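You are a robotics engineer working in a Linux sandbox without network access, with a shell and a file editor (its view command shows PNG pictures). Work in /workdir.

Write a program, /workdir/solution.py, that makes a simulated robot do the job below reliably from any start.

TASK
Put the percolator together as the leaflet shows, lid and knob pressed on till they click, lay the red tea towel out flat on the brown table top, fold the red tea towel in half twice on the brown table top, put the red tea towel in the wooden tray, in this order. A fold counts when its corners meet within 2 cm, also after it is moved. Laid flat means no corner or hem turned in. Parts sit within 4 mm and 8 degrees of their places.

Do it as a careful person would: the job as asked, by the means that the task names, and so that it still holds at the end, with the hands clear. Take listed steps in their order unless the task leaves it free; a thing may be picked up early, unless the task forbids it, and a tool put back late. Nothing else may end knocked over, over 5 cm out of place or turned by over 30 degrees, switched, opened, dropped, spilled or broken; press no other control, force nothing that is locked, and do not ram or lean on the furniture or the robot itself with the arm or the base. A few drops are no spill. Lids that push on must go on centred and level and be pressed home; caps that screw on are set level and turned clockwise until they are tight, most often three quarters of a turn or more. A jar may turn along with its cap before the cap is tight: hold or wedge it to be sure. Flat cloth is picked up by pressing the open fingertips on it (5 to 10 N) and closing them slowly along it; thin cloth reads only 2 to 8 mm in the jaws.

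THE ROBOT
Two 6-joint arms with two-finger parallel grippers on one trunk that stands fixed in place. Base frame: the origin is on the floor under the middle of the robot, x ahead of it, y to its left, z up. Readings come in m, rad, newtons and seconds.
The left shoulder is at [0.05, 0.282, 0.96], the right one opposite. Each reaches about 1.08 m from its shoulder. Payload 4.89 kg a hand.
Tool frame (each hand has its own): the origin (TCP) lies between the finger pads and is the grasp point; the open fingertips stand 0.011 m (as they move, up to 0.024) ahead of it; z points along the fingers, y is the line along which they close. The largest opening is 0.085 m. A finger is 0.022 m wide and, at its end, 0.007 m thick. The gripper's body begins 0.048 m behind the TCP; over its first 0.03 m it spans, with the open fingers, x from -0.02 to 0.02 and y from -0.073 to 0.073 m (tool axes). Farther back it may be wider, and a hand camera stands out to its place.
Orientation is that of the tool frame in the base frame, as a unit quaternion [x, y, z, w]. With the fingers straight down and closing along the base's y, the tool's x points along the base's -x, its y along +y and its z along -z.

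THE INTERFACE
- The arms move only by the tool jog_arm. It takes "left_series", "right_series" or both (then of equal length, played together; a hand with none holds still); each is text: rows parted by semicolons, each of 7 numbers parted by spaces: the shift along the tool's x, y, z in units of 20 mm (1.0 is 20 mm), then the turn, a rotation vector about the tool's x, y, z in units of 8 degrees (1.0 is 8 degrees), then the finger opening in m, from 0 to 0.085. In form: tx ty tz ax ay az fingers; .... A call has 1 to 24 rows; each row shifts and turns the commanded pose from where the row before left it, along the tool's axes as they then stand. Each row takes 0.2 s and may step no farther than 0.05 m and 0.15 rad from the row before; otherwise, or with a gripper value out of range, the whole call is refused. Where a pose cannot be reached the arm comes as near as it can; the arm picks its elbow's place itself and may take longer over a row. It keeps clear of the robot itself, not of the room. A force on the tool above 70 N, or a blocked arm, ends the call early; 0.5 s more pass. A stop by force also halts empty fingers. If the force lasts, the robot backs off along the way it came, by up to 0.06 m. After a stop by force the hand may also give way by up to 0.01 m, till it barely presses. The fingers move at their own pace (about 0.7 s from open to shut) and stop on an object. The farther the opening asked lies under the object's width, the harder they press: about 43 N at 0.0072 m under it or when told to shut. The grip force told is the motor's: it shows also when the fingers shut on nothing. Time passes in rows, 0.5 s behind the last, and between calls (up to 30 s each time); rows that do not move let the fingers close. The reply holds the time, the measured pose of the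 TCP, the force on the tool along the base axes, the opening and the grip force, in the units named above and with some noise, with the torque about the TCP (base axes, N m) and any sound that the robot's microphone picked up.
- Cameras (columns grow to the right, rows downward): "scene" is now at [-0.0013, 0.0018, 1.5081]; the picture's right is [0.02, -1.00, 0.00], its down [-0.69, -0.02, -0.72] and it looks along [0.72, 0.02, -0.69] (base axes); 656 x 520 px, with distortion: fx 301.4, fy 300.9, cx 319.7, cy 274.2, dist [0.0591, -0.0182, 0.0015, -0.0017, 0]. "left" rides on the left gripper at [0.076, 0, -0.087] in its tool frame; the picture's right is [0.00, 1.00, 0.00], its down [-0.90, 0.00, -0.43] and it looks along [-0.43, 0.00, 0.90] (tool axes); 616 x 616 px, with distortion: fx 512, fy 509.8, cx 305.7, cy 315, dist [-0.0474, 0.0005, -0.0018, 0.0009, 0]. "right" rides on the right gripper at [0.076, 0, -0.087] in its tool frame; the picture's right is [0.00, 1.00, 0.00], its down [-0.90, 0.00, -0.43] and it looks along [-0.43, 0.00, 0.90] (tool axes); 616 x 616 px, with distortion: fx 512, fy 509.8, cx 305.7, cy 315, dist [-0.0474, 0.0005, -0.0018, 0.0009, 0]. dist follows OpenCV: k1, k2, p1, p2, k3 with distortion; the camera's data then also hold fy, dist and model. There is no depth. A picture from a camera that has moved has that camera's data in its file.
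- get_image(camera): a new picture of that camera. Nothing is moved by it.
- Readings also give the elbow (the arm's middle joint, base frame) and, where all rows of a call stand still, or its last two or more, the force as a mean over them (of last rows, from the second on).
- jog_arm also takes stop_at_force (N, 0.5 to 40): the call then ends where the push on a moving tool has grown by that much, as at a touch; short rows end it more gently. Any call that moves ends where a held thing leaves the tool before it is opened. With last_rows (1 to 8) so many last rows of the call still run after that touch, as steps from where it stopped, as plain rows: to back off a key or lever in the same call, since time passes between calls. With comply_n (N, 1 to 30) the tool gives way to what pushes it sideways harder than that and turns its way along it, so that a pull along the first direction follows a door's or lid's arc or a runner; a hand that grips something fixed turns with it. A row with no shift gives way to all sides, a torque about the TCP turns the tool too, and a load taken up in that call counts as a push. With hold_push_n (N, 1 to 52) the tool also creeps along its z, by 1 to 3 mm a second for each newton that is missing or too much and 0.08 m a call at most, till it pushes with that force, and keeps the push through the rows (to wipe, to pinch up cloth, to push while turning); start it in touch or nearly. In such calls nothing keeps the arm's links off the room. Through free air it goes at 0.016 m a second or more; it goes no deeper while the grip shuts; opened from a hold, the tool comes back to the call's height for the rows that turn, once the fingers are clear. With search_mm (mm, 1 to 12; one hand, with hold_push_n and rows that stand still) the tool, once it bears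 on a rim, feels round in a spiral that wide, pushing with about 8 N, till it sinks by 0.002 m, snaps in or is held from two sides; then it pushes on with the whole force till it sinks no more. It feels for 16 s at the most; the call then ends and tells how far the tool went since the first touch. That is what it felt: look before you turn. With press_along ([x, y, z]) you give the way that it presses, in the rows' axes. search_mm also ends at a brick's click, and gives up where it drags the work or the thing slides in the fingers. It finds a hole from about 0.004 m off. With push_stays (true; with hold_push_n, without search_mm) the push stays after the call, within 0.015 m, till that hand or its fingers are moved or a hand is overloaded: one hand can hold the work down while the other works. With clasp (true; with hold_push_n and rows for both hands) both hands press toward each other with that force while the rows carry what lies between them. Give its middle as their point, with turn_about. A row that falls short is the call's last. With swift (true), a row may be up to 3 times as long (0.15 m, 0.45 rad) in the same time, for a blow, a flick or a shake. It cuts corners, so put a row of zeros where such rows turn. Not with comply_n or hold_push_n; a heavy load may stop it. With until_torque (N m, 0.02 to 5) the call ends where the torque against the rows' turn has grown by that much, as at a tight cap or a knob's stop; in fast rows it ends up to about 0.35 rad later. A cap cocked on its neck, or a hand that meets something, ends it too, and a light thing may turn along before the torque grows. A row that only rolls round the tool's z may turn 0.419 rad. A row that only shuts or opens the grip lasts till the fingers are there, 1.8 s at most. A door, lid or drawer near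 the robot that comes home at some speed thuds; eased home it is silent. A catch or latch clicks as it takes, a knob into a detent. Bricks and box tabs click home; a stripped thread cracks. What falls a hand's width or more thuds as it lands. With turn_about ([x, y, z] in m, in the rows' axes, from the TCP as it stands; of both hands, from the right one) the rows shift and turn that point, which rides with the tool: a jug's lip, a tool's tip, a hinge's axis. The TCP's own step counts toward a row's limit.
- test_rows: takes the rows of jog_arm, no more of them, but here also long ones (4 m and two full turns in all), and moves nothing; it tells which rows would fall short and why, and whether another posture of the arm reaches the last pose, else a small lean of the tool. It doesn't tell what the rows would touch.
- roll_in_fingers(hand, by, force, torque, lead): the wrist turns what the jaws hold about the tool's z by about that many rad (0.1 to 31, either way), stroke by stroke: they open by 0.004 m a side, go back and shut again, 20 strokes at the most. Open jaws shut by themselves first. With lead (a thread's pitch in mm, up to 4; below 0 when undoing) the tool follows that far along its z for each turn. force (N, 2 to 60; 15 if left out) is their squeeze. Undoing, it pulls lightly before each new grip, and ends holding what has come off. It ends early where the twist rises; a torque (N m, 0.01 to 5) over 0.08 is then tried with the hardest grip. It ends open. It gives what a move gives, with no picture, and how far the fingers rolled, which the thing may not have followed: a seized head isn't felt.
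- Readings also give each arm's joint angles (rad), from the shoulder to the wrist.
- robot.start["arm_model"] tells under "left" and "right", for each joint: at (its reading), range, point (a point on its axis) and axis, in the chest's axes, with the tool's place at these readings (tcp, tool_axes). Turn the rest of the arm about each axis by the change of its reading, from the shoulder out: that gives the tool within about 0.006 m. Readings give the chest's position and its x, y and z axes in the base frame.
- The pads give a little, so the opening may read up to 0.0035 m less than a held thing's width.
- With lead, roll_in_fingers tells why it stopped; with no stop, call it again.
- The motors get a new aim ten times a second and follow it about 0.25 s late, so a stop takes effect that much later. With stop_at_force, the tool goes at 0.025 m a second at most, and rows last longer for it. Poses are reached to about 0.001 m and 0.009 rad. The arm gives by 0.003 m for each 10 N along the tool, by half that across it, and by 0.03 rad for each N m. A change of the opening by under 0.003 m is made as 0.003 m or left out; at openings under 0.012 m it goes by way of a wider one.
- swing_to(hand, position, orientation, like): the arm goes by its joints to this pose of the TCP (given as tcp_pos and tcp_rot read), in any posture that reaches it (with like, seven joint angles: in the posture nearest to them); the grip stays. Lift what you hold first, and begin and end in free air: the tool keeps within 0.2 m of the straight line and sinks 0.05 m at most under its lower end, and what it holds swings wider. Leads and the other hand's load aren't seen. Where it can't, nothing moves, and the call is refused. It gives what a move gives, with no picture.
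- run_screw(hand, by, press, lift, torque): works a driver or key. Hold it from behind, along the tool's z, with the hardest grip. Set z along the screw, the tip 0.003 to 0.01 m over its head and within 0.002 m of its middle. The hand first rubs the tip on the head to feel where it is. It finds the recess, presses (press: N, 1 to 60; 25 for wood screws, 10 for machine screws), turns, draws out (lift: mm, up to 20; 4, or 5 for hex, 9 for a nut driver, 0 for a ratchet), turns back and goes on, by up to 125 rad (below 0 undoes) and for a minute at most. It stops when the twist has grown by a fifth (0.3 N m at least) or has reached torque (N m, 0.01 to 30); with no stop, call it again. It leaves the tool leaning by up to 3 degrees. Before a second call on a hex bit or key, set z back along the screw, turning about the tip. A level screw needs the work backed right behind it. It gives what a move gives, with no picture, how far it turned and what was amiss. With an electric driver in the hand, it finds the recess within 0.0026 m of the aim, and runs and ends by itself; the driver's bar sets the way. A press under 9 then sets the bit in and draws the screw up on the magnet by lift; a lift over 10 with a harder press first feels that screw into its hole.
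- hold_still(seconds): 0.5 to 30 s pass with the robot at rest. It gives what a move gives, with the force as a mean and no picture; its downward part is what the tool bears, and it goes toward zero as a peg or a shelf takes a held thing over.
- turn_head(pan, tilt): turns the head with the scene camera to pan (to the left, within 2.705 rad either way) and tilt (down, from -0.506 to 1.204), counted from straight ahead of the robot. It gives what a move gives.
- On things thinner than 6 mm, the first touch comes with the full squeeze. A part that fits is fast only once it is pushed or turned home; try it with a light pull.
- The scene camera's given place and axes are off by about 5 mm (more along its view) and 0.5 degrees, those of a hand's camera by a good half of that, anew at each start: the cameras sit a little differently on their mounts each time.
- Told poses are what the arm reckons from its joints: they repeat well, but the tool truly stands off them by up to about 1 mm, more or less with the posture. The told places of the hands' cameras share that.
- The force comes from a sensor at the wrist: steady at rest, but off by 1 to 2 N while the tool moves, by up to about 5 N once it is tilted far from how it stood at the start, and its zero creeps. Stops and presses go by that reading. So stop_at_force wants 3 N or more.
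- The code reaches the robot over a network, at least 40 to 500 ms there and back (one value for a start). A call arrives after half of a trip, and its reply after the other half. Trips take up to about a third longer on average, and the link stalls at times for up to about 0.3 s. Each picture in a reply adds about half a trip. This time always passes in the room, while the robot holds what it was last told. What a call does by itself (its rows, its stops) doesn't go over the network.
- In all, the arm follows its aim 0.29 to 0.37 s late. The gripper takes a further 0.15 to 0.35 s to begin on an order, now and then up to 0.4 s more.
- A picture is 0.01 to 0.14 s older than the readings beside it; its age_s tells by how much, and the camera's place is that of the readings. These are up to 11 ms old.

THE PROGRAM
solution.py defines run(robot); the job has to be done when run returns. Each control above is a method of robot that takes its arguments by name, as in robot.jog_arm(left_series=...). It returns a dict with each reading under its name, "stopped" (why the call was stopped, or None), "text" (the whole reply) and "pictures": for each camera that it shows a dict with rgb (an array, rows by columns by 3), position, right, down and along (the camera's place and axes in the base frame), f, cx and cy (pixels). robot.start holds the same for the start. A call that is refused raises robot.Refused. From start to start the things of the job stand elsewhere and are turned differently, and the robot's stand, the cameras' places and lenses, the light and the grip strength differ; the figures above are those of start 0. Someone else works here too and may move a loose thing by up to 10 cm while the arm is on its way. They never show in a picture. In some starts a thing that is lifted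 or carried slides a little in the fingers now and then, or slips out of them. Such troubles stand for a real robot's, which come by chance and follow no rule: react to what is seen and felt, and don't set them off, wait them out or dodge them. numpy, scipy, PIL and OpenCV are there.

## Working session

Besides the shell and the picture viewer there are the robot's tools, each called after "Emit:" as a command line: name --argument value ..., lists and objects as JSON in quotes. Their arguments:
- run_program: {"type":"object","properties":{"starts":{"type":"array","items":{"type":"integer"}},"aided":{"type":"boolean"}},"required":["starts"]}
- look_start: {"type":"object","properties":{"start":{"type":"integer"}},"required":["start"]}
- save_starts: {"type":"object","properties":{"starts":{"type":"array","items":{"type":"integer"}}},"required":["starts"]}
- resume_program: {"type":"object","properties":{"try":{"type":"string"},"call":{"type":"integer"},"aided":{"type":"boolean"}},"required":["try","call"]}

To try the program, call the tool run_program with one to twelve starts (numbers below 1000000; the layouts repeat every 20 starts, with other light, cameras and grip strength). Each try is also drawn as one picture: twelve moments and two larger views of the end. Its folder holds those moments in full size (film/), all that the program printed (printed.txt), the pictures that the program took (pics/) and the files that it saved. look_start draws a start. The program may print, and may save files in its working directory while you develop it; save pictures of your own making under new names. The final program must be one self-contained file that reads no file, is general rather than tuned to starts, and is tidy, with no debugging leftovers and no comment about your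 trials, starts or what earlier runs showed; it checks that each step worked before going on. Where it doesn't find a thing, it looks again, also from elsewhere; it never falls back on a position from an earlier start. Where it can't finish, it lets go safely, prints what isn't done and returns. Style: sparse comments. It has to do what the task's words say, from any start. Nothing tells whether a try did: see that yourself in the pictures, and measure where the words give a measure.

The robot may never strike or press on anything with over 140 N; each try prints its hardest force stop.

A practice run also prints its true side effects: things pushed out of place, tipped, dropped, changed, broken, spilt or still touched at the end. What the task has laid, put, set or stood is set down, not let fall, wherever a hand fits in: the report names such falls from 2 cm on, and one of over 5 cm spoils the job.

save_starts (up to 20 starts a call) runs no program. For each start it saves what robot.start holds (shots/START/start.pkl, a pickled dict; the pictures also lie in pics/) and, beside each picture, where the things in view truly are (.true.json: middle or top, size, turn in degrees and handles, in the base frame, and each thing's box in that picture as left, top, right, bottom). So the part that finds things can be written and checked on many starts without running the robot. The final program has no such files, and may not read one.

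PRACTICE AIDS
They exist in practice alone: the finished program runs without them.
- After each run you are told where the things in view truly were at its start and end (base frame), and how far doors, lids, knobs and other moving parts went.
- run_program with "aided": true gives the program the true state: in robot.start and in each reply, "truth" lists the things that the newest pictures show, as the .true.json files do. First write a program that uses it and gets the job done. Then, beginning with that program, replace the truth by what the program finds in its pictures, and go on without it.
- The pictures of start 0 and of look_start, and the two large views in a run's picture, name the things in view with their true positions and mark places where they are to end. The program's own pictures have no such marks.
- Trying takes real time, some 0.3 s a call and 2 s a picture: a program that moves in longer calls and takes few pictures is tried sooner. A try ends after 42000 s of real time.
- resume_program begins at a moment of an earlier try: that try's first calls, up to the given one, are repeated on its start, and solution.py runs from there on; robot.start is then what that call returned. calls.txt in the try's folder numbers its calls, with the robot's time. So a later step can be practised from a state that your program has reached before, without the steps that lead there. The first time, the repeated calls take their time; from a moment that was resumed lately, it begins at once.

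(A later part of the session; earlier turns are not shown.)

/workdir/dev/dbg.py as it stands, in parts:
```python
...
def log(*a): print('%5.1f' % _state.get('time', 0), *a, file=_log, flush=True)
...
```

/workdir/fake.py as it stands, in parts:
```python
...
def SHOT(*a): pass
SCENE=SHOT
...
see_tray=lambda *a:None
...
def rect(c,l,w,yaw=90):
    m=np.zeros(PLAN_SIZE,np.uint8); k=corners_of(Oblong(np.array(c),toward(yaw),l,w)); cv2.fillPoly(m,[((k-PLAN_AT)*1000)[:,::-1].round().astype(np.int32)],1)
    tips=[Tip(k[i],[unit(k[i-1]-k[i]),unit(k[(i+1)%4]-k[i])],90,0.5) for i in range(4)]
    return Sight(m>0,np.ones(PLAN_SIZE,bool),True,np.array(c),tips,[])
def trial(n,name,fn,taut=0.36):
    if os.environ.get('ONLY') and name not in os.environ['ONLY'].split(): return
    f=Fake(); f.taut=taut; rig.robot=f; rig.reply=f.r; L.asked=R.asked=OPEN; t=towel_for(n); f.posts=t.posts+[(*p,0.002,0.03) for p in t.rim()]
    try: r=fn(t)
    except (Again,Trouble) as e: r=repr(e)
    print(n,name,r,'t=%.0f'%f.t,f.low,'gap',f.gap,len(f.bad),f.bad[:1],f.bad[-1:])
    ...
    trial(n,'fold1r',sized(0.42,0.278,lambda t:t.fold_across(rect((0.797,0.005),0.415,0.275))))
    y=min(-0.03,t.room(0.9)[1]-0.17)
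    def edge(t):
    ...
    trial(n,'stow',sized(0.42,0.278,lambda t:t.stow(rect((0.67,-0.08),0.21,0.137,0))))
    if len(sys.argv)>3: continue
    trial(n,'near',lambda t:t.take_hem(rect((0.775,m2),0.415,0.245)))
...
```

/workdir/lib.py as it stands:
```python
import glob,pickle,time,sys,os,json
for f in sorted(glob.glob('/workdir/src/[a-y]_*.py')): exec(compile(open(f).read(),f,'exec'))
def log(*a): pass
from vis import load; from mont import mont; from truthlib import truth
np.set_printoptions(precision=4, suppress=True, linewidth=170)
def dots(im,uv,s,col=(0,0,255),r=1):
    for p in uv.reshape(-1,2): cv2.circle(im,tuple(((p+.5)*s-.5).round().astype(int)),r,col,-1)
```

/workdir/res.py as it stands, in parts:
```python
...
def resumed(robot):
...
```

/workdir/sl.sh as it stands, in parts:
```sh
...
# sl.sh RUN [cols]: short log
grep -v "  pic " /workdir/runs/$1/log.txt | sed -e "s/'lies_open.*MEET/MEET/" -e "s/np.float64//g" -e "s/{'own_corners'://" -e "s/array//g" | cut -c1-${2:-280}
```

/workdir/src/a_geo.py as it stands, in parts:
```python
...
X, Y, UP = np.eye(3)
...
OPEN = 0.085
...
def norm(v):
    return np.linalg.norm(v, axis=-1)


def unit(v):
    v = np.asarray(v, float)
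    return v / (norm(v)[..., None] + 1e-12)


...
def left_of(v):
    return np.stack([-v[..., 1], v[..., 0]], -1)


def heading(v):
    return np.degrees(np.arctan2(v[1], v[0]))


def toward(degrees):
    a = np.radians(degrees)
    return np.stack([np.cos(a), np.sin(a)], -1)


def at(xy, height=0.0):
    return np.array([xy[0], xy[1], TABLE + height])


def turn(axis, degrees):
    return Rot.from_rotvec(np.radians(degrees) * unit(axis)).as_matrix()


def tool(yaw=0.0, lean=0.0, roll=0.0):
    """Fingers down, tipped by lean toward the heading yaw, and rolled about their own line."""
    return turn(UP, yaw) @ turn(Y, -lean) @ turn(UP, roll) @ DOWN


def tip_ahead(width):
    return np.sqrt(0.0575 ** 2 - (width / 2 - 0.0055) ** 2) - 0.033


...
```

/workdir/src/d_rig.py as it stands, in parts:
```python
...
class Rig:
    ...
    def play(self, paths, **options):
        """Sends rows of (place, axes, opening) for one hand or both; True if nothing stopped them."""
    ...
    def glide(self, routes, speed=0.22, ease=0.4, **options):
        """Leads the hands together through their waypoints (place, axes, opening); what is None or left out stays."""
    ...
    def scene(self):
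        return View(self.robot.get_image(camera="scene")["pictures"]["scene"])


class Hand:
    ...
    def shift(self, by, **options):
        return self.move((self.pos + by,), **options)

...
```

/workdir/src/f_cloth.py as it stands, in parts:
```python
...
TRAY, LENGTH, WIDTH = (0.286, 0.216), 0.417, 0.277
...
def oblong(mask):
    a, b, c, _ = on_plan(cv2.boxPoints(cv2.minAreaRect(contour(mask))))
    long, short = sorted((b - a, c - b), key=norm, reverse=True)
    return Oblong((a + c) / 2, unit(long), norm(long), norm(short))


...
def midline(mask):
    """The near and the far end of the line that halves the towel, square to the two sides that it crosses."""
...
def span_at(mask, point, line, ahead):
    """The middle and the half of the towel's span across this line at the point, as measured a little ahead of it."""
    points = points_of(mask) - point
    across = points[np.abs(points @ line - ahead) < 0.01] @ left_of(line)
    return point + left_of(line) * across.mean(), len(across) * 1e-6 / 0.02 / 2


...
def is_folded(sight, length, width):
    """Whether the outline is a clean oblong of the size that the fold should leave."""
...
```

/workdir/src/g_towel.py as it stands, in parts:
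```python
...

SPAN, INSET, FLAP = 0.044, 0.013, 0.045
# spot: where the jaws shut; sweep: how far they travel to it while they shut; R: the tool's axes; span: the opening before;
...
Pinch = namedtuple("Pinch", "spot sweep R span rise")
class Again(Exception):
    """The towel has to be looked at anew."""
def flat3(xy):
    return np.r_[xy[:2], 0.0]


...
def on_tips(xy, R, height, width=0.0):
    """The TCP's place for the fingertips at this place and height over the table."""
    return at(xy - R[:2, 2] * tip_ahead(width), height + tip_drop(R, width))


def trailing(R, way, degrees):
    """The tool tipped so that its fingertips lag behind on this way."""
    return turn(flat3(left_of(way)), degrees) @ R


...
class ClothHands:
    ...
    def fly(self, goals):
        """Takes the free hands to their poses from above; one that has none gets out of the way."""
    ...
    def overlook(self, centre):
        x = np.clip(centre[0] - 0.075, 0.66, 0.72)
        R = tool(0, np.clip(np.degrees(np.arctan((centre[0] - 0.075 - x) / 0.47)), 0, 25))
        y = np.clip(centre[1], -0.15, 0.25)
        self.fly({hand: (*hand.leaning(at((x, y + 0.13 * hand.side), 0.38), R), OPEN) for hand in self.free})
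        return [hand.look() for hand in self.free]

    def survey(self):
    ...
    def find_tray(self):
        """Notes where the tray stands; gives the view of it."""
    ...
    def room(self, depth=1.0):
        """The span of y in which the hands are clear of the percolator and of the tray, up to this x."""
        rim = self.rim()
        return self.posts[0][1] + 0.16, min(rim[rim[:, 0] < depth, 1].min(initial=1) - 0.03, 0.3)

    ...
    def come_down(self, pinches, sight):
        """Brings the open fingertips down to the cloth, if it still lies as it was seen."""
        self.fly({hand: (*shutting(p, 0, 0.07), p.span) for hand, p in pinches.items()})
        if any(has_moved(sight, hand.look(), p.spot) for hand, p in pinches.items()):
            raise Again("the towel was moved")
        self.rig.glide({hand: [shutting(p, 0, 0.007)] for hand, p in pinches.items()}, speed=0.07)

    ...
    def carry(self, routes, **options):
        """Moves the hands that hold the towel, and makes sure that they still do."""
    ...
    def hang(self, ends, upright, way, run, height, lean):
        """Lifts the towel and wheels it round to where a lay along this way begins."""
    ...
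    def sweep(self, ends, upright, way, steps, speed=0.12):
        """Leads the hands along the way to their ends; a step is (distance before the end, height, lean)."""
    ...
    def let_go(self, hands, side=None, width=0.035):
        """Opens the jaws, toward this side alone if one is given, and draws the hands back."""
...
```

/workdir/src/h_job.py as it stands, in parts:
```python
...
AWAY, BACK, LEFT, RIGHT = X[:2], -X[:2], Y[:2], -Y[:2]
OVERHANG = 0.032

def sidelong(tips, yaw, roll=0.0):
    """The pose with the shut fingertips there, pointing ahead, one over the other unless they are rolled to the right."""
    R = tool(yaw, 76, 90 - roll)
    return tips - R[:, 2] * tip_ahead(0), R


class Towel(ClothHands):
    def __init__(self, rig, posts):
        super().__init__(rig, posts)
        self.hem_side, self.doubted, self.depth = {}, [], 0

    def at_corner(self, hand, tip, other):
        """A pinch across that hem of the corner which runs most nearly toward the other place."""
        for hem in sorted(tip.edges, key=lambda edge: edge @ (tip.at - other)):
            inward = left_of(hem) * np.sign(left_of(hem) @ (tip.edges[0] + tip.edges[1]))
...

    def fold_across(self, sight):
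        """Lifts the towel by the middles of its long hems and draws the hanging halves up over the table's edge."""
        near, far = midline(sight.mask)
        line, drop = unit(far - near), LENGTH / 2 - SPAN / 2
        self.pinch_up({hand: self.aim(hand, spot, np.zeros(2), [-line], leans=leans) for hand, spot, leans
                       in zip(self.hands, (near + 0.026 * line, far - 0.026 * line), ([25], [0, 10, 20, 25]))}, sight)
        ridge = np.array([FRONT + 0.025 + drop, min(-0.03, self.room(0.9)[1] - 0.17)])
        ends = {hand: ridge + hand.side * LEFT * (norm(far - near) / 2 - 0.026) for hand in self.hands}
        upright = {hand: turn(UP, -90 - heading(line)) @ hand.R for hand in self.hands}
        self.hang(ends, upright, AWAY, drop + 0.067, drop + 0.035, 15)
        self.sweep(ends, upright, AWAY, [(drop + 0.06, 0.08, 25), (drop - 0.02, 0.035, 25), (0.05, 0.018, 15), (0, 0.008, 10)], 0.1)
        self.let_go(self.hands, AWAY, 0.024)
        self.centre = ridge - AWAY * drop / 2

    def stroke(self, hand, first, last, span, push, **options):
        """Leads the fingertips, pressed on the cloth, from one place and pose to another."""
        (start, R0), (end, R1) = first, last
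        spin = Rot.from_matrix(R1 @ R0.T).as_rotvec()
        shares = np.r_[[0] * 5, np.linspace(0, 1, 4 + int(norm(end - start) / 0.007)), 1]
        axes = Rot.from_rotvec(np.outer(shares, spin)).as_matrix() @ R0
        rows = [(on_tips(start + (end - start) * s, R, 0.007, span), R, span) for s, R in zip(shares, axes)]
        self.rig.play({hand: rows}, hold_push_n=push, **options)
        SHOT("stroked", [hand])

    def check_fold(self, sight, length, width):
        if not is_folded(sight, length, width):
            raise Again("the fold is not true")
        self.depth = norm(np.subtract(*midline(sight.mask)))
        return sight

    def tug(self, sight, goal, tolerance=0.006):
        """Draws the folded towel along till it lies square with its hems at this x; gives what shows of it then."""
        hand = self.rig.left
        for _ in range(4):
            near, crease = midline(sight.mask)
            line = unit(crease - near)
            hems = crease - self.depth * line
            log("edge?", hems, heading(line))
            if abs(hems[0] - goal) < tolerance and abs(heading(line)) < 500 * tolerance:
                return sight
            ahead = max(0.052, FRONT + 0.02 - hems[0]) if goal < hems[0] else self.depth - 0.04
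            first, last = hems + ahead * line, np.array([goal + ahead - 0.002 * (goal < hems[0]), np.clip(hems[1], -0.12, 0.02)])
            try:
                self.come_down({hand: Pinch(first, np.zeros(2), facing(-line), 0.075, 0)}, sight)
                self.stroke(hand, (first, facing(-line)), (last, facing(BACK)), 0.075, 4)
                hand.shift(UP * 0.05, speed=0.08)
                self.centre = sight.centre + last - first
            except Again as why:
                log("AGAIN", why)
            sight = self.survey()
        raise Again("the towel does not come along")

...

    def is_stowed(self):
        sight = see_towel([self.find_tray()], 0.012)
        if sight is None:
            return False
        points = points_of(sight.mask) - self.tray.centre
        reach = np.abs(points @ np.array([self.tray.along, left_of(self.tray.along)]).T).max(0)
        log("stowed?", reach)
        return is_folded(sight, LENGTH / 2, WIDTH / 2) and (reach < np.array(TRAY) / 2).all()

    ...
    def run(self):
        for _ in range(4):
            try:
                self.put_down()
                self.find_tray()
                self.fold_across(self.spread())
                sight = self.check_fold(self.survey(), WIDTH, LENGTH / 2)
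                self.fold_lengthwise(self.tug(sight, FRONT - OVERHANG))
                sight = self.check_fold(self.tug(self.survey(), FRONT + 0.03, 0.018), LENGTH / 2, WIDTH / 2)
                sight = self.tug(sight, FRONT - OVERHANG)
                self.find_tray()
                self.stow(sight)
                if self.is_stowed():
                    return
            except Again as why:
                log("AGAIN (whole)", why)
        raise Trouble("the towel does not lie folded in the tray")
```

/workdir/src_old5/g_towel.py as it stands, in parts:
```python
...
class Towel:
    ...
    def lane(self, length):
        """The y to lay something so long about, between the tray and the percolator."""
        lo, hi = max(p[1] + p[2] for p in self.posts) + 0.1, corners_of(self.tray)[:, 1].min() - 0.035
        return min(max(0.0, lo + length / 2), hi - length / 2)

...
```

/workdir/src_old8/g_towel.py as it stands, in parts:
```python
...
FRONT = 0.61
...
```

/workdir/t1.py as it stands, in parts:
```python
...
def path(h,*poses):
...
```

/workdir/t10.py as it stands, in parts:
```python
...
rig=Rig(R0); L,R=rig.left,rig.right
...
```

```bash
cd /workdir && python3 - <<'E'
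import re
s=open('src/h_job.py').read()
a=s.index('def sidelong'); b=s.index('class Towel')
s=s[:a]+'''def sidelong(hand, y, yaw):
    """The pose with the shut fingertips one over the other at the table's edge, and the camera outward."""
    R = tool(yaw, 72, -90 * hand.side)
    return at((FRONT - 0.004 - 0.011 * abs(toward(yaw)[1]), y), 0.004) - R[:, 2] * tip_ahead(0), R


'''+s[b:]
a=s.index('    def stroke(self'); b=s.index('    def check_fold')
s=s[:a]+'''    def steer(self, sight, first, last, push=4):
        """Presses the open fingertips on the towel at one place and yaw, and leads it along to another."""
        hand, (start, yaw), (end, final) = self.rig.left, first, last
        shares = np.r_[[0] * 5, np.linspace(0, 1, 4 + int(max(norm(end - start) / 0.007, abs(final - yaw) / 4))), 1]
        poses = [(start + (end - start) * s, tool(yaw + (final - yaw) * s)) for s in shares]
        with suppress(Again):
            self.come_down({hand: Pinch(start, np.zeros(2), tool(yaw), 0.075, 0)}, sight)
            self.rig.play({hand: [(on_tips(xy, R, 0.007, 0.075), R, 0.075) for xy, R in poses]}, hold_push_n=push)
            SHOT("stroked", [hand])
            hand.shift(UP * 0.05, speed=0.08)
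            self.centre = sight.centre + end - start
        return self.survey()

    def swivel(self, sight):
        """Turns the doubled towel till its longer sides point away from the robot."""
        for _ in range(4):
            angle = (heading(oblong(sight.mask).along) + 90) % 180 - 90
            log("swivel?", angle)
            if abs(angle) < 12:
                return sight
            sight = self.steer(sight, (sight.centre, angle / 2), (np.array([FRONT + 0.165, self.lane()]), -angle / 2), 8)
        raise Again("the towel does not come round")

'''+s[b:]
a=s.index('    def tug(self'); b=s.index('    def is_stowed')
s=s[:a]+'''    def tug(self, sight):
        """Draws the folded towel along till it lies square and stands out over the table's edge; gives what shows of it then."""
        for _ in range(4):
            near, far = midline(sight.mask)
            line = unit(far - near)
            edge, goal = far - self.depth * line, FRONT - OVERHANG
            log("edge?", edge, heading(line))
            if abs(edge[0] - goal) < 0.006 and abs(heading(line)) < 3 and abs(edge[1] - self.lane()) < 0.03:
                return sight
            ahead = max(0.052, FRONT + 0.02 - edge[0]) if goal < edge[0] else self.depth - 0.04
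            last = np.array([goal + ahead - 0.002 * (goal < edge[0]), self.lane()])
            sight = self.steer(sight, (edge + ahead * line, heading(line)), (last, 0))
        raise Again("the towel does not come along")

    def take_edge(self, places):
        """Takes all the layers by their faces where they stand out over the table's edge; the lower fingers rise along its front."""
        rows = {}
        for hand, (y, yaw) in places.items():
            (pos, R), ahead = sidelong(hand, y, yaw), flat3(toward(yaw))
            rows[hand] = [(pos + 0.9 * ahead * (tip_ahead(0) - tip_ahead(w) + 0.15 * w) - UP * 0.07 * w, R, w) for w in np.linspace(OPEN, 0, 10)]
        self.fly({hand: (path[0][0] + [-0.05, 0, 0.06], *path[0][1:]) for hand, path in rows.items()})
        self.rig.glide({hand: [(path[0][0] - X * 0.05,)] for hand, path in rows.items()}, speed=0.1)
        self.rig.glide({hand: [path[0]] for hand, path in rows.items()}, speed=0.025, ease=0, stop_at_force=4)
        SHOT("round", rows)
        self.rig.play(rows)
        self.rig.play({hand: path[-1:] for hand, path in rows.items()})
        SHOT("gripped", rows)
        self.holders = list(rows)
        if min(hand.width for hand in rows) < HOLDS:
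            self.let_go(self.holders, width=0.02)
            raise Again("the edge was missed")

    def fold_over(self, sight):
        """Takes the doubled towel by its near corners and turns them over onto the far ones."""
        near, far = midline(sight.mask)
        line = unit(far - near)
        middle, half = span_at(sight.mask, near, line, 0.04)
        self.take_edge({hand: (middle[1] + hand.side * (half - 0.024), heading(line) - 22 * hand.side) for hand in self.hands})
        fold, routes = far - line * self.depth / 2, {}
        for hand in self.hands:
            tips = (hand.pos + hand.R[:, 2] * tip_ahead(0))[:2]
            radius = (fold - tips) @ line
            hinge, routes[hand] = tips + line * (radius + FRONT + 0.027 - fold[0]), []
            for angle in range(0, 181, 15):
                (across, up), share = toward(angle), angle / 180
                R = turn(flat3(left_of(line)), 12 + 95 * toward(angle / 2)[1]) @ hand.R
                place = at(hinge - line * (radius * across + 0.006 * share ** 2), 0.014 + 0.62 * radius * up + 0.01 * share)
                routes[hand].append((place - R[:, 2] * tip_ahead(0), R))
        for part in (slice(1), slice(1, 7), slice(7, None)):
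            if not self.carry({hand: route[part] for hand, route in routes.items()}, speed=0.08):
                raise Again("the way was blocked")
            SCENE("turned", self.hands)
        self.let_go(self.hands, line, 0.016)
        self.centre = np.array([FRONT + 0.1, middle[1]])

    def stow(self, sight):
        """Takes the folded towel by the middle of its fold, and draws it over the tray's rim into the tray."""
        hand = self.rig.left
        self.take_edge({hand: (sight.centre[1], -30)})
        hanging = turn(Y, 72) @ hand.R
        self.carry({hand: [(hand.pos + [0, 0, 0.03],), (hand.pos + [0.03, 0, 0.12], trailing(hanging, BACK, 35)),
                           (hand.pos + [0.09, 0.02, 0.21], trailing(hanging, BACK, 15))]}, speed=0.1)
        SCENE("raised", [hand])
        for _ in range(2):
            way = -left_of(self.tray.along * np.sign(self.tray.along[0]))
            ends, upright = {hand: self.tray.centre + 0.047 * way}, {hand: turn(UP, heading(way) - 180) @ hanging}
            self.hang(ends, upright, way, 0.2, 0.21, 15)
            tray = see_tray(self.rig.scene())
            if tray is None or norm(tray.centre - self.tray.centre) < 0.02:
                break
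            self.tray = tray
        self.sweep(ends, upright, way, [(0.195, 0.125, 15), (0.125, 0.095, 25)], 0.08)
        SCENE("drawn", [hand])
        self.sweep(ends, upright, way, [(0.07, 0.06, 35), (0.02, 0.035, 37), (0, 0.024, 37)], 0.08)
        self.let_go([hand], way, 0.018)
        self.centre = self.tray.centre

'''+s[b:]
a=s.index('                sight = self.check_fold(self.survey(), WIDTH'); b=s.index('                if self.is_stowed')
s=s[:a]+'''                self.fold_over(self.tug(self.check_fold(self.swivel(self.survey()), WIDTH, LENGTH / 2)))
                sight = self.tug(self.check_fold(self.survey(), LENGTH / 2, WIDTH / 2))
                self.find_tray()
                self.stow(sight)
'''+s[b:]
s=s.replace('''        ridge = np.array([FRONT + 0.025 + drop, min(-0.03, self.room(0.9)[1] - 0.17)])''','''        ridge = np.array([FRONT + 0.025 + drop, self.lane()])''')
s=s.replace('''    def fold_across(self''','''    def lane(self):
        """The y along which the towel is folded."""
        return min(-0.02, self.room(0.9)[1] - 0.17)

    def fold_across(self''')
s=s.replace('0.0006','HOLDS')
open('src/h_job.py','w').write(s)
g=open('src/g_towel.py').read().replace('0.0006','HOLDS').replace('SPAN, INSET, FLAP = 0.044, 0.013, 0.045','SPAN, INSET, FLAP, HOLDS = 0.044, 0.013, 0.045, 0.001')
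open('src/g_towel.py','w').write(g)
f=open('fake.py').read()
a=f.index("    y=min(-0.03,t.room(0.9)"); b=f.index("    if len(sys.argv)>3")
f=f[:a]+'''    y=t.lane()
    def swivel(t):
        ss=[rect((0.73,y),0.275,0.2075,87),rect((0.765,y),0.275,0.2075,3),rect((0.7065,y),0.275,0.2075,0)]; t.survey=lambda:ss.pop(0); t.depth=0.277; return bool(t.tug(t.swivel(ss.pop(0))))
    trial(n,'swivel',swivel)
    def fold2(t): t.depth=0.277; t.overlook((0.7,y)); return t.fold_over(rect((0.7065,y),0.275,0.2075,1))
    trial(n,'fold2',fold2)
    trial(n,'stow',lambda t:t.stow(rect((0.637,y),0.21,0.137,90)))
'''+f[b:]
open('fake.py','w').write(f)
E
ONLY="swivel fold2 stow" python3 fake.py $(seq 0 19) 2>&1 | cut -c1-220
```

```text
0 swivel True t=24 (0.234, 'left', [0.739, -0.02, 0.762], -158) gap (0.337, 48, 5, 16) 0 [] []
0 fold2 None t=27 (0.053, 'right', [0.787, -0.127, 0.819], -96) gap (0.103, 13, 5, 2) 0 [] []
0 stow None t=32 (-0.001, 'left', [0.827, 0.389, 0.783], 156) gap (0.4, 16, 5, 18) 0 [] []
1 swivel True t=24 (0.234, 'left', [0.739, -0.02, 0.762], -158) gap (0.337, 48, 5, 16) 0 [] []
1 fold2 None t=27 (0.053, 'right', [0.787, -0.127, 0.819], -96) gap (0.103, 13, 5, 2) 0 [] []
1 stow None t=33 (-0.001, 'left', [0.917, 0.415, 0.783], 158) gap (0.4, 16, 5, 18) 0 [] []
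2 swivel True t=24 (0.234, 'left', [0.739, -0.02, 0.762], -158) gap (0.337, 48, 5, 16) 0 [] []
2 fold2 None t=27 (0.053, 'right', [0.787, -0.127, 0.819], -96) gap (0.103, 13, 5, 2) 0 [] []
2 stow None t=33 (-0.001, 'left', [0.803, 0.397, 0.783], 127) gap (0.4, 16, 5, 18) 0 [] []
3 swivel True t=24 (0.2, 'left', [0.746, -0.02, 0.762], -176) gap (0.337, 48, 5, 16) 0 [] []
3 fold2 None t=27 (0.053, 'right', [0.787, -0.127, 0.819], -96) gap (0.103, 13, 5, 2) 0 [] []
3 stow None t=32 (-0.001, 'left', [0.871, 0.292, 0.783], 153) gap (0.4, 16, 5, 18) 0 [] []
4 swivel True t=24 (0.234, 'left', [0.739, -0.02, 0.762], -158) gap (0.337, 48, 5, 16) 0 [] []
4 fold2 None t=27 (0.053, 'right', [0.787, -0.127, 0.819], -96) gap (0.103, 13, 5, 2) 0 [] []
4 stow None t=32 (-0.001, 'left', [0.878, 0.347, 0.783], 134) gap (0.4, 16, 5, 18) 0 [] []
5 swivel True t=24 (0.208, 'left', [0.75, -0.02, 0.762], 173) gap (0.337, 48, 5, 16) 0 [] []
5 fold2 None t=27 (0.053, 'right', [0.787, -0.127, 0.819], -96) gap (0.103, 13, 5, 2) 0 [] []
5 stow None t=33 (-0.001, 'left', [0.882, 0.362, 0.783], -174) gap (0.4, 16, 5, 18) 0 [] []
6 swivel True t=24 (0.234, 'left', [0.739, -0.02, 0.762], -158) gap (0.337, 48, 5, 16) 0 [] []
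6 fold2 None t=27 (0.053, 'right', [0.787, -0.127, 0.819], -96) gap (0.103, 13, 5, 2) 0 [] []
6 stow None t=34 (-0.001, 'left', [0.898, 0.44, 0.783], 130) gap (0.4, 16, 5, 18) 0 [] []
7 swivel True t=24 (0.234, 'left', [0.739, -0.02, 0.762], -158) gap (0.337, 48, 5, 16) 0 [] []
7 fold2 None t=27 (0.053, 'right', [0.787, -0.127, 0.819], -96) gap (0.103, 13, 5, 2) 0 [] []
7 stow None t=32 (-0.001, 'left', [0.807, 0.377, 0.783], 125) gap (0.4, 16, 5, 18) 0 [] []
8 swivel True t=24 (0.234, 'left', [0.739, -0.02, 0.762], -158) gap (0.337, 48, 5, 16) 0 [] []
8 fold2 None t=27 (0.053, 'right', [0.787, -0.127, 0.819], -96) gap (0.103, 13, 5, 2) 0 [] []
8 stow None t=33 (-0.001, 'left', [0.945, 0.402, 0.783], 173) gap (0.4, 16, 5, 18) 0 [] []
9 swivel True t=24 (0.17, 'left', [0.743, -0.02, 0.762], -169) gap (0.337, 48, 5, 16) 0 [] []
9 fold2 None t=27 (0.043, 'left', [0.752, 0.068, 0.779], 97) gap (0.103, 13, 5, 2) 0 [] []
9 stow None t=32 (-0.001, 'left', [0.855, 0.267, 0.783], 156) gap (0.4, 16, 5, 18) 0 [] []
10 swivel True t=24 (0.234, 'left', [0.739, -0.02, 0.762], -158) gap (0.337, 48, 5, 16) 0 [] []
10 fold2 None t=27 (0.053, 'right', [0.787, -0.127, 0.819], -96) gap (0.103, 13, 5, 2) 0 [] []
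10 stow None t=33 (-0.001, 'left', [0.893, 0.361, 0.783], 126) gap (0.4, 16, 5, 18) 0 [] []
11 swivel True t=24 (0.234, 'left', [0.739, -0.02, 0.762], -158) gap (0.337, 48, 5, 16) 0 [] []
11 fold2 None t=27 (0.053, 'right', [0.787, -0.127, 0.819], -96) gap (0.103, 13, 5, 2) 0 [] []
11 stow None t=33 (-0.001, 'left', [0.835, 0.421, 0.783], 175) gap (0.4, 16, 5, 18) 0 [] []
12 swivel True t=24 (0.232, 'left', [0.756, -0.02, 0.762], 158) gap (0.337, 48, 5, 16) 0 [] []
12 fold2 None t=27 (0.053, 'right', [0.787, -0.127, 0.819], -96) gap (0.103, 13, 5, 2) 0 [] []
12 stow None t=33 (-0.001, 'left', [0.956, 0.364, 0.783], -178) gap (0.4, 16, 5, 18) 0 [] []
13 swivel True t=24 (0.234, 'left', [0.739, -0.02, 0.762], -158) gap (0.337, 48, 5, 16) 0 [] []
13 fold2 None t=27 (0.053, 'right', [0.787, -0.127, 0.819], -96) gap (0.103, 13, 5, 2) 0 [] []
13 stow None t=33 (-0.001, 'left', [0.783, 0.407, 0.783], 130) gap (0.4, 16, 5, 18) 0 [] []
14 swivel True t=24 (0.223, 'left', [0.749, -0.02, 0.762], 176) gap (0.337, 48, 5, 16) 0 [] []
14 fold2 None t=27 (0.053, 'right', [0.787, -0.127, 0.819], -96) gap (0.103, 13, 5, 2) 0 [] []
14 stow None t=32 (-0.001, 'left', [0.819, 0.313, 0.783], 147) gap (0.4, 16, 5, 18) 0 [] []
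15 swivel True t=24 (0.234, 'left', [0.739, -0.02, 0.762], -158) gap (0.337, 48, 5, 16) 0 [] []
15 fold2 None t=27 (0.053, 'right', [0.787, -0.127, 0.819], -96) gap (0.103, 13, 5, 2) 0 [] []
15 stow None t=32 (-0.001, 'left', [0.794, 0.365, 0.783], 159) gap (0.4, 16, 5, 18) 0 [] []
16 swivel True t=24 (0.158, 'left', [0.753, -0.02, 0.762], 166) gap (0.337, 48, 5, 16) 0 [] []
16 fold2 None t=27 (0.03, 'left', [0.754, 0.067, 0.778], 97) gap (0.103, 13, 5, 2) 0 [] []
16 stow None t=33 (-0.001, 'left', [0.911, 0.298, 0.783], -179) gap (0.4, 16, 5, 18) 0 [] []
17 swivel True t=24 (0.234, 'left', [0.739, -0.02, 0.762], -158) gap (0.337, 48, 5, 16) 0 [] []
17 fold2 None t=27 (0.053, 'right', [0.787, -0.127, 0.819], -96) gap (0.103, 13, 5, 2) 0 [] []
17 stow None t=32 (-0.001, 'left', [0.809, 0.336, 0.783], 154) gap (0.4, 16, 5, 18) 0 [] []
18 swivel True t=24 (0.234, 'left', [0.739, -0.02, 0.762], -158) gap (0.337, 48, 5, 16) 0 [] []
18 fold2 None t=27 (0.053, 'right', [0.787, -0.127, 0.819], -96) gap (0.103, 13, 5, 2) 0 [] []
18 stow None t=33 (-0.001, 'left', [0.808, 0.401, 0.783], 142) gap (0.4, 16, 5, 18) 0 [] []
19 swivel True t=24 (0.234, 'left', [0.739, -0.02, 0.762], -158) gap (0.337, 48, 5, 16) 0 [] []
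19 fold2 None t=27 (0.053, 'right', [0.787, -0.127, 0.819], -96) gap (0.103, 13, 5, 2) 0 [] []
19 stow None t=33 (-0.001, 'left', [0.912, 0.461, 0.783], 176) gap (0.4, 16, 5, 18) 0 [] []
```

```bash
cd /workdir && sed -i 's/(0.02, 0.035, 37), (0, 0.024, 37)\], 0.08)/(0.02, 0.036, 35), (0, 0.026, 35)], 0.08)/; s/self.let_go(\[hand\], way, 0.018)/self.let_go([hand], width=0.016)/' src/h_job.py && ONLY="stow fold1" python3 fake.py 9 16 19 12| cut -c1-200; cat > dev/x7.py <<'E'
def run(robot):
    rig,pot,t=resumed(robot); t.centre=np.array([0.73,-0.03])
    try:
        sight=t.check_fold(t.swivel(t.survey()), WIDTH, LENGTH / 2)
        t.fold_over(t.tug(sight))
        sight=t.survey(); is_folded(sight, LENGTH / 2, WIDTH / 2); t.depth=norm(np.subtract(*midline(sight.mask)))
        sight=t.tug(sight)
        t.find_tray()
        t.stow(sight)
        log('stowed', t.is_stowed())
    except (Again,Trouble) as why: log('STOP',why)
E
python3 res.py 032_start55 dev/x7.py 2>&1 | tail -2; grep -c STATE runs/032_start55/log.txt runs/017_start55/log.txt
```

```text
9 fold1 None t=24 (0.03, 'left', [0.824, 0.103, 0.772], 95) gap (0.083, 48, 36, 4) 0 [] []
9 stow None t=32 (0.011, 'left', [0.856, 0.274, 0.791], 156) gap (0.4, 16, 5, 18) 0 [] []
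16 fold1 None t=24 (0.029, 'left', [0.827, 0.103, 0.772], 95) gap (0.082, 48, 36, 4) 0 [] []
16 stow None t=33 (0.011, 'left', [0.909, 0.305, 0.791], -179) gap (0.4, 16, 5, 18) 0 [] []
19 fold1 None t=24 (0.143, 'left', [0.796, 0.106, 0.778], 96) gap (0.088, 48, 36, 4) 0 [] []
19 stow None t=33 (0.011, 'left', [0.91, 0.468, 0.791], 176) gap (0.4, 16, 5, 18) 0 [] []
12 fold1 None t=24 (0.049, 'left', [0.827, 0.106, 0.772], 95) gap (0.088, 48, 36, 4) 0 [] []
12 stow None t=33 (0.011, 'left', [0.954, 0.372, 0.791], -178) gap (0.4, 16, 5, 18) 0 [] []
                ~~~~^^^^^^^^^^^^^^^^
FileNotFoundError: [Errno 2] No such file or directory: 'runs/032_start55/pics/000_left.json'
runs/032_start55/log.txt:0
runs/017_start55/log.txt:0
```

```bash
cd /workdir && grep -l STATE runs/*start55/log.txt; ls -d runs/*start55; grep -n "pot.places\[POT.name\]=" runs/035_start55/solution.py | cut -c1-200; ls runs/017_start55/pics | head -4
```

```text
runs/010_start55/log.txt
runs/010_start55
runs/011_start55
runs/012_start55
runs/013_start55
runs/014_start55
runs/015_start55
runs/016_start55
runs/017_start55
runs/018_start55
runs/019_start55
runs/020_start55
runs/021_start55
runs/022_start55
runs/023_start55
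runs/024_start55
runs/025_start55
runs/026_start55
runs/027_start55
runs/028_start55
runs/029_start55
runs/032_start55
runs/034_start55
runs/035_start55
runs/036_start55
1606:    pot=Assembly(rig); pot.places[POT.name]=np.array([0.8054574317102544, -0.4598122951782283, 0.74]); pot.spout=354; pot.done=list(PARTS)
175_left.json
175_left.png
176_right.json
176_right.png
```

```bash
cd /workdir; python3 res.py 010_start55 dev/x7.py && python3 -c "import ast;ast.parse(open('solution.py').read())"
```

```text
(no output)
```

Emit:
resume_program --try "032_start55" --call 195 --aided true

```text
start 55: the program ran to its end; ended at 504 s after 86 calls; force stops 0; side effects: none; picture: runs/040_start55/film.png
truly, at the start (base frame, m): percolator pot middle [0.802, -0.204, 0.802], turned 174.0 degrees; pump stem middle [0.657, 0.053, 0.798], turned -151.0 degrees; grounds basket middle [0.888, -0.45, 0.759], turned -70.0 degrees; spreader disc middle [0.685, -0.053, 0.747], turned 28.0 degrees; percolator lid middle [0.725, -0.394, 0.754], turned 33.0 degrees; lid knob middle [0.671, -0.207, 0.753], turned -172.0 degrees; red tea towel middle [0.901, 0.158, 0.759], its own corners [[0.801, 0.152, 0.741], [0.894, 0.202, 0.741], [1.053, 0.233, 0.741], [0.909, 0.085, 0.741]], 28% lying open; brown table top top [0.91, 0.1, 0.74], turned -90.0 degrees; wooden tray inside top [0.802, 0.432, 0.744], turned -86.0 degrees
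truly, at the end (base frame, m): percolator pot middle [0.802, -0.459, 0.802], turned 173.0 degrees; percolator lid middle [0.804, -0.46, 0.873], turned 46.0 degrees; lid knob middle [0.804, -0.46, 0.89], turned -177.0 degrees; red tea towel middle [0.76, 0.401, 0.759], its own corners [[0.701, 0.495, 0.747], [0.742, 0.462, 0.745], [0.765, 0.457, 0.745], [0.668, 0.466, 0.745]], 23% lying open; brown table top top [0.91, 0.1, 0.74], turned -90.0 degrees; wooden tray inside top [0.802, 0.432, 0.744], turned -86.0 degrees; wooden tray middle [0.802, 0.432, 0.755], turned -86.0 degrees
```

```bash
cd /workdir; grep -v "pic \|moved" runs/040_start55/log.txt | sed 's/np.float64//g; s/array//g' | cut -c1-330; python3 sv.py 040_start55 0 999 all
```

```text
359.6 sight True [ 0.7272 -0.0263] [([0.834, -0.165], 86, (0.66)), ([0.627, -0.165], 93, (0.59)), ([0.834, 0.112], 82, (0.47)), ([0.626, 0.114], 89, (0.37))] {'own_corners': [[0.626, -0.164, 0.752], [0.625, 0.108, 0.744], [0.626, 0.114, 0.741], [0.627, -0.159, 0.745]], 'lies_open': 0.51, 'top_z': 0.752}
359.6 swivel? 89.41833831203564
373.9 stroked [(([ 0.7658, -0.021 ,  0.7567]), 75.6, ([-2., -0.,  6.]))] {'own_corners': [[0.622, 0.068, 0.753], [0.887, 0.092, 0.744], [0.894, 0.092, 0.741], [0.626, 0.066, 0.747]], 'lies_open': 0.5, 'top_z': 0.754} MEET [  7   8 262 266 269 273]
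379.3 sight True [ 0.7664 -0.0211] [([0.639, -0.137], 90, (0.84)), ([0.621, 0.068], 89, (0.6)), ([0.914, -0.113], 85, (0.55)), ([0.895, 0.092], 89, (0.42))] {'own_corners': [[0.622, 0.068, 0.753], [0.888, 0.092, 0.744], [0.894, 0.092, 0.741], [0.625, 0.066, 0.746]], 'lies_open': 0.5, 'top_z': 0.753}
379.3 swivel? 5.03605002780391
379.3 folded? [1.2283 0.9069] 0.975 ('W', ([206., 206., 208.]), 'D', ([274., 277., 276.])) {'own_corners': [[0.622, 0.068, 0.753], [0.888, 0.092, 0.744], [0.894, 0.092, 0.741], [0.625, 0.066, 0.746]], 'lies_open': 0.5, 'top_z': 0.753} MEET [  7   8 264 267 270 273]
379.3 edge? [ 0.6288 -0.0337] 5.241199794581836
390.3 stroked [(([ 0.6187, -0.0204,  0.7567]), 75.6, ([ 1., -0.,  5.]))] {'own_corners': [[0.567, 0.082, 0.742], [0.84, 0.081, 0.744], [0.847, 0.081, 0.741], [0.572, 0.08, 0.739]], 'lies_open': 0.5, 'top_z': 0.75} MEET [  6   8 268 273 275 280]
395.6 sight True [ 0.7266 -0.0196] [([0.845, -0.125], 85, (0.57)), ([0.847, 0.081], 90, (0.5))] {'own_corners': [[0.569, 0.081, 0.73], [0.84, 0.081, 0.744], [0.847, 0.081, 0.741], [0.574, 0.079, 0.73]], 'lies_open': 0.49, 'top_z': 0.75}
395.6 edge? [ 0.5692 -0.0183] -0.468084635995624
408.8 round [(([0.592 , 0.061 , 0.7458]), 85.2, ([ 1., -4., -3.])), (([ 0.5925, -0.0969,  0.7468]), 85.2, ([ 1.,  1., -1.]))] {'own_corners': [[0.569, 0.081, 0.73], [0.84, 0.081, 0.744], [0.847, 0.081, 0.741], [0.574, 0.079, 0.73]], 'lies_open': 0.49, 'top_z': 0.75} MEET [  5   8 266 271 273 278]
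413.9 gripped [(([0.5705, 0.0681, 0.7522]), 2.4, ([ 3., -5.,  0.])), (([ 0.5701, -0.1058,  0.7513]), 8.8, ([ 2.,  2., -1.]))] {'own_corners': [[0.564, 0.08, 0.756], [0.836, 0.075, 0.744], [0.842, 0.074, 0.741], [0.569, 0.079, 0.753]], 'lies_open': 0.5, 'top_z': 0.756} MEET [  6   7 267 272 273 278]
416.6 turned [(([0.4921, 0.0693, 0.7654]), 2.4), (([ 0.4922, -0.105 ,  0.7662]), 9.2)] {'own_corners': [[0.487, 0.082, 0.77], [0.755, 0.072, 0.744], [0.762, 0.07, 0.741], [0.491, 0.08, 0.767]], 'lies_open': 0.5, 'top_z': 0.772} MEET [  5   8 265 269 272 277]
420.5 turned [(([0.6296, 0.0681, 0.8528]), 2.4), (([ 0.6273, -0.107 ,  0.8528]), 9.2)] {'own_corners': [[0.632, 0.08, 0.857], [0.755, 0.072, 0.744], [0.762, 0.07, 0.741], [0.63, 0.078, 0.855]], 'lies_open': 0.29, 'top_z': 0.86} MEET [  3   8 167 167 175 175]
424.1 turned [(([0.7516, 0.0667, 0.7823]), 2.4), (([ 0.7492, -0.1076,  0.7814]), 9.2)] {'own_corners': [[0.755, 0.079, 0.785], [0.755, 0.071, 0.747], [0.762, 0.07, 0.741], [0.754, 0.077, 0.784]], 'lies_open': 0.24, 'top_z': 0.788} MEET [ 2  9 37 39 44 45]
424.1 down [(([0.7516, 0.0667, 0.7823]), 2.4, ([-1., -1.,  3.])), (([ 0.7492, -0.1076,  0.7814]), 9.2, ([-1., -0.,  2.]))] {'own_corners': [[0.755, 0.079, 0.785], [0.755, 0.071, 0.747], [0.762, 0.07, 0.741], [0.754, 0.077, 0.784]], 'lies_open': 0.24, 'top_z': 0.788} MEET [ 2  9 37 39 44 45]
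427.5 opened [(([0.7576, 0.0658, 0.7779]), 16.0, ([-1., -1.,  2.])), (([ 0.756 , -0.1067,  0.7774]), 16.4, ([-1., -0.,  2.]))] {'own_corners': [[0.769, 0.073, 0.782], [0.756, 0.071, 0.745], [0.762, 0.07, 0.741], [0.765, 0.069, 0.781]], 'lies_open': 0.26, 'top_z': 0.786} MEET [ 6  7 37 39 40 42]
434.9 sight True [ 0.7076 -0.0266] [([0.785, -0.125], 91, (0.7)), ([0.63, -0.127], 93, (0.65)), ([0.782, 0.079], 91, (0.56)), ([0.638, 0.078], 94, (0.51))] {'own_corners': [[0.78, 0.079, 0.741], [0.756, 0.071, 0.743], [0.762, 0.07, 0.741], [0.774, 0.077, 0.743]], 'lies_open': 0.27, 'top_z': 0.761}
434.9 folded? [ 8.5 15.5] 0.939 ('W', ([209., 214., 211.]), 'D', ([145., 148., 154.])) {'own_corners': [[0.78, 0.079, 0.741], [0.756, 0.071, 0.743], [0.762, 0.07, 0.741], [0.774, 0.077, 0.743]], 'lies_open': 0.27, 'top_z': 0.761} MEET [ 6  7 14 19 20 25]
434.9 edge? [ 0.6328 -0.0257] -0.7036485650936438
445.7 stroked [(([ 0.6181, -0.0205,  0.7584]), 75.6, ([2., 0., 5.]))] {'own_corners': [[0.713, 0.086, 0.741], [0.689, 0.077, 0.743], [0.695, 0.076, 0.741], [0.707, 0.083, 0.744]], 'lies_open': 0.28, 'top_z': 0.756} MEET [ 6  7 14 19 21 26]
451.2 sight True [ 0.6607 -0.0199] [([0.716, -0.12], 90, (0.72)), ([0.713, 0.085], 91, (0.61))] {'own_corners': [[0.711, 0.086, 0.741], [0.687, 0.078, 0.743], [0.694, 0.076, 0.741], [0.705, 0.084, 0.744]], 'lies_open': 0.27, 'top_z': 0.754}
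451.2 edge? [ 0.5659 -0.0211] 0.695914276485033
454.9 tray [0.813 0.423] 0.659178614616394 Oblong(centre=([0.8079, 0.433 ]), along=([0.9976, 0.0693]), length=0.286, width=0.216) 0.6625
468.1 round [(([ 0.5913, -0.0195,  0.7454]), 85.2, ([ 0., -5., -3.]))] {'own_corners': [[0.711, 0.086, 0.741], [0.687, 0.078, 0.743], [0.694, 0.076, 0.741], [0.705, 0.084, 0.744]], 'lies_open': 0.27, 'top_z': 0.754} MEET [ 7  8 14 19 20 25]
472.9 gripped [(([ 0.5705, -0.0092,  0.7514]), 12.0, ([ 1., -4., -3.]))] {'own_corners': [[0.708, 0.087, 0.741], [0.684, 0.079, 0.743], [0.69, 0.078, 0.741], [0.702, 0.084, 0.744]], 'lies_open': 0.28, 'top_z': 0.762} MEET [ 6  7 14 19 20 25]
477.0 raised [(([0.6612, 0.0102, 0.9616]), 12.0)] {'own_corners': [[0.643, 0.054, 0.812], [0.63, 0.059, 0.831], [0.614, 0.054, 0.834], [0.664, 0.062, 0.821]], 'lies_open': 0.1, 'top_z': 0.968} MEET [17 24 24 36 36 52]
483.9 hung [(([0.7863, 0.5802, 0.9738]), 3.6)] {'own_corners': [[0.755, 0.585, 0.813], [0.757, 0.566, 0.837], [0.777, 0.561, 0.836], [0.744, 0.591, 0.832]], 'lies_open': 0.1, 'top_z': 0.982} MEET [21 23 29 31 40 45]
483.9 tray [0.792 0.438] 0.5774593949317932 Oblong(centre=([0.7791, 0.4458]), along=([0.9975, 0.0705]), length=0.286, width=0.216) 0.55
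488.3 hung [(([0.7579, 0.5926, 0.9766]), 3.6)] {'own_corners': [[0.722, 0.597, 0.816], [0.726, 0.578, 0.84], [0.744, 0.574, 0.838], [0.712, 0.601, 0.835]], 'lies_open': 0.1, 'top_z': 0.985} MEET [19 22 27 31 39 42]
488.3 tray [0.792 0.438] 0.5814065337181091 Oblong(centre=([0.779 , 0.4458]), along=([0.9975, 0.0708]), length=0.286, width=0.216) 0.5625
493.0 drawn [(([0.7636, 0.5142, 0.8606]), 3.6)] {'own_corners': [[0.744, 0.584, 0.741], [0.724, 0.552, 0.741], [0.755, 0.552, 0.741], [0.694, 0.562, 0.741]], 'lies_open': 0.15, 'top_z': 0.869} MEET [31 32 34 38 55 62]
496.5 down [(([0.7713, 0.3865, 0.7906]), 3.6, ([ 1.,  3., -0.]))] {'own_corners': [[0.706, 0.514, 0.755], [0.746, 0.491, 0.749], [0.769, 0.491, 0.745], [0.676, 0.496, 0.745]], 'lies_open': 0.22, 'top_z': 0.799} MEET [23 36 47 68 70 93]
498.8 opened [(([0.7712, 0.3866, 0.7907]), 16.0, ([ 1.,  2., -1.]))] {'own_corners': [[0.703, 0.515, 0.754], [0.746, 0.492, 0.748], [0.769, 0.491, 0.745], [0.674, 0.496, 0.745]], 'lies_open': 0.24, 'top_z': 0.8} MEET [23 36 49 71 72 95]
503.9 tray [0.813 0.423] 0.4625226855278015 Oblong(centre=([0.7987, 0.4324]), along=([0.9975, 0.071 ]), length=0.286, width=0.216) 0.875
503.9 stowed? [0.1307 0.1141]
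503.9 folded? [-12.7715  26.3694] 0.79 ('W', ([138., 161., 145.]), 'D', ([172., 174., 141.])) {'own_corners': [[0.701, 0.495, 0.747], [0.742, 0.462, 0.745], [0.765, 0.457, 0.745], [0.668, 0.466, 0.745]], 'lies_open': 0.23, 'top_z': 0.808} MEET [24 44 53 74 74 97]
503.9 stowed False
```

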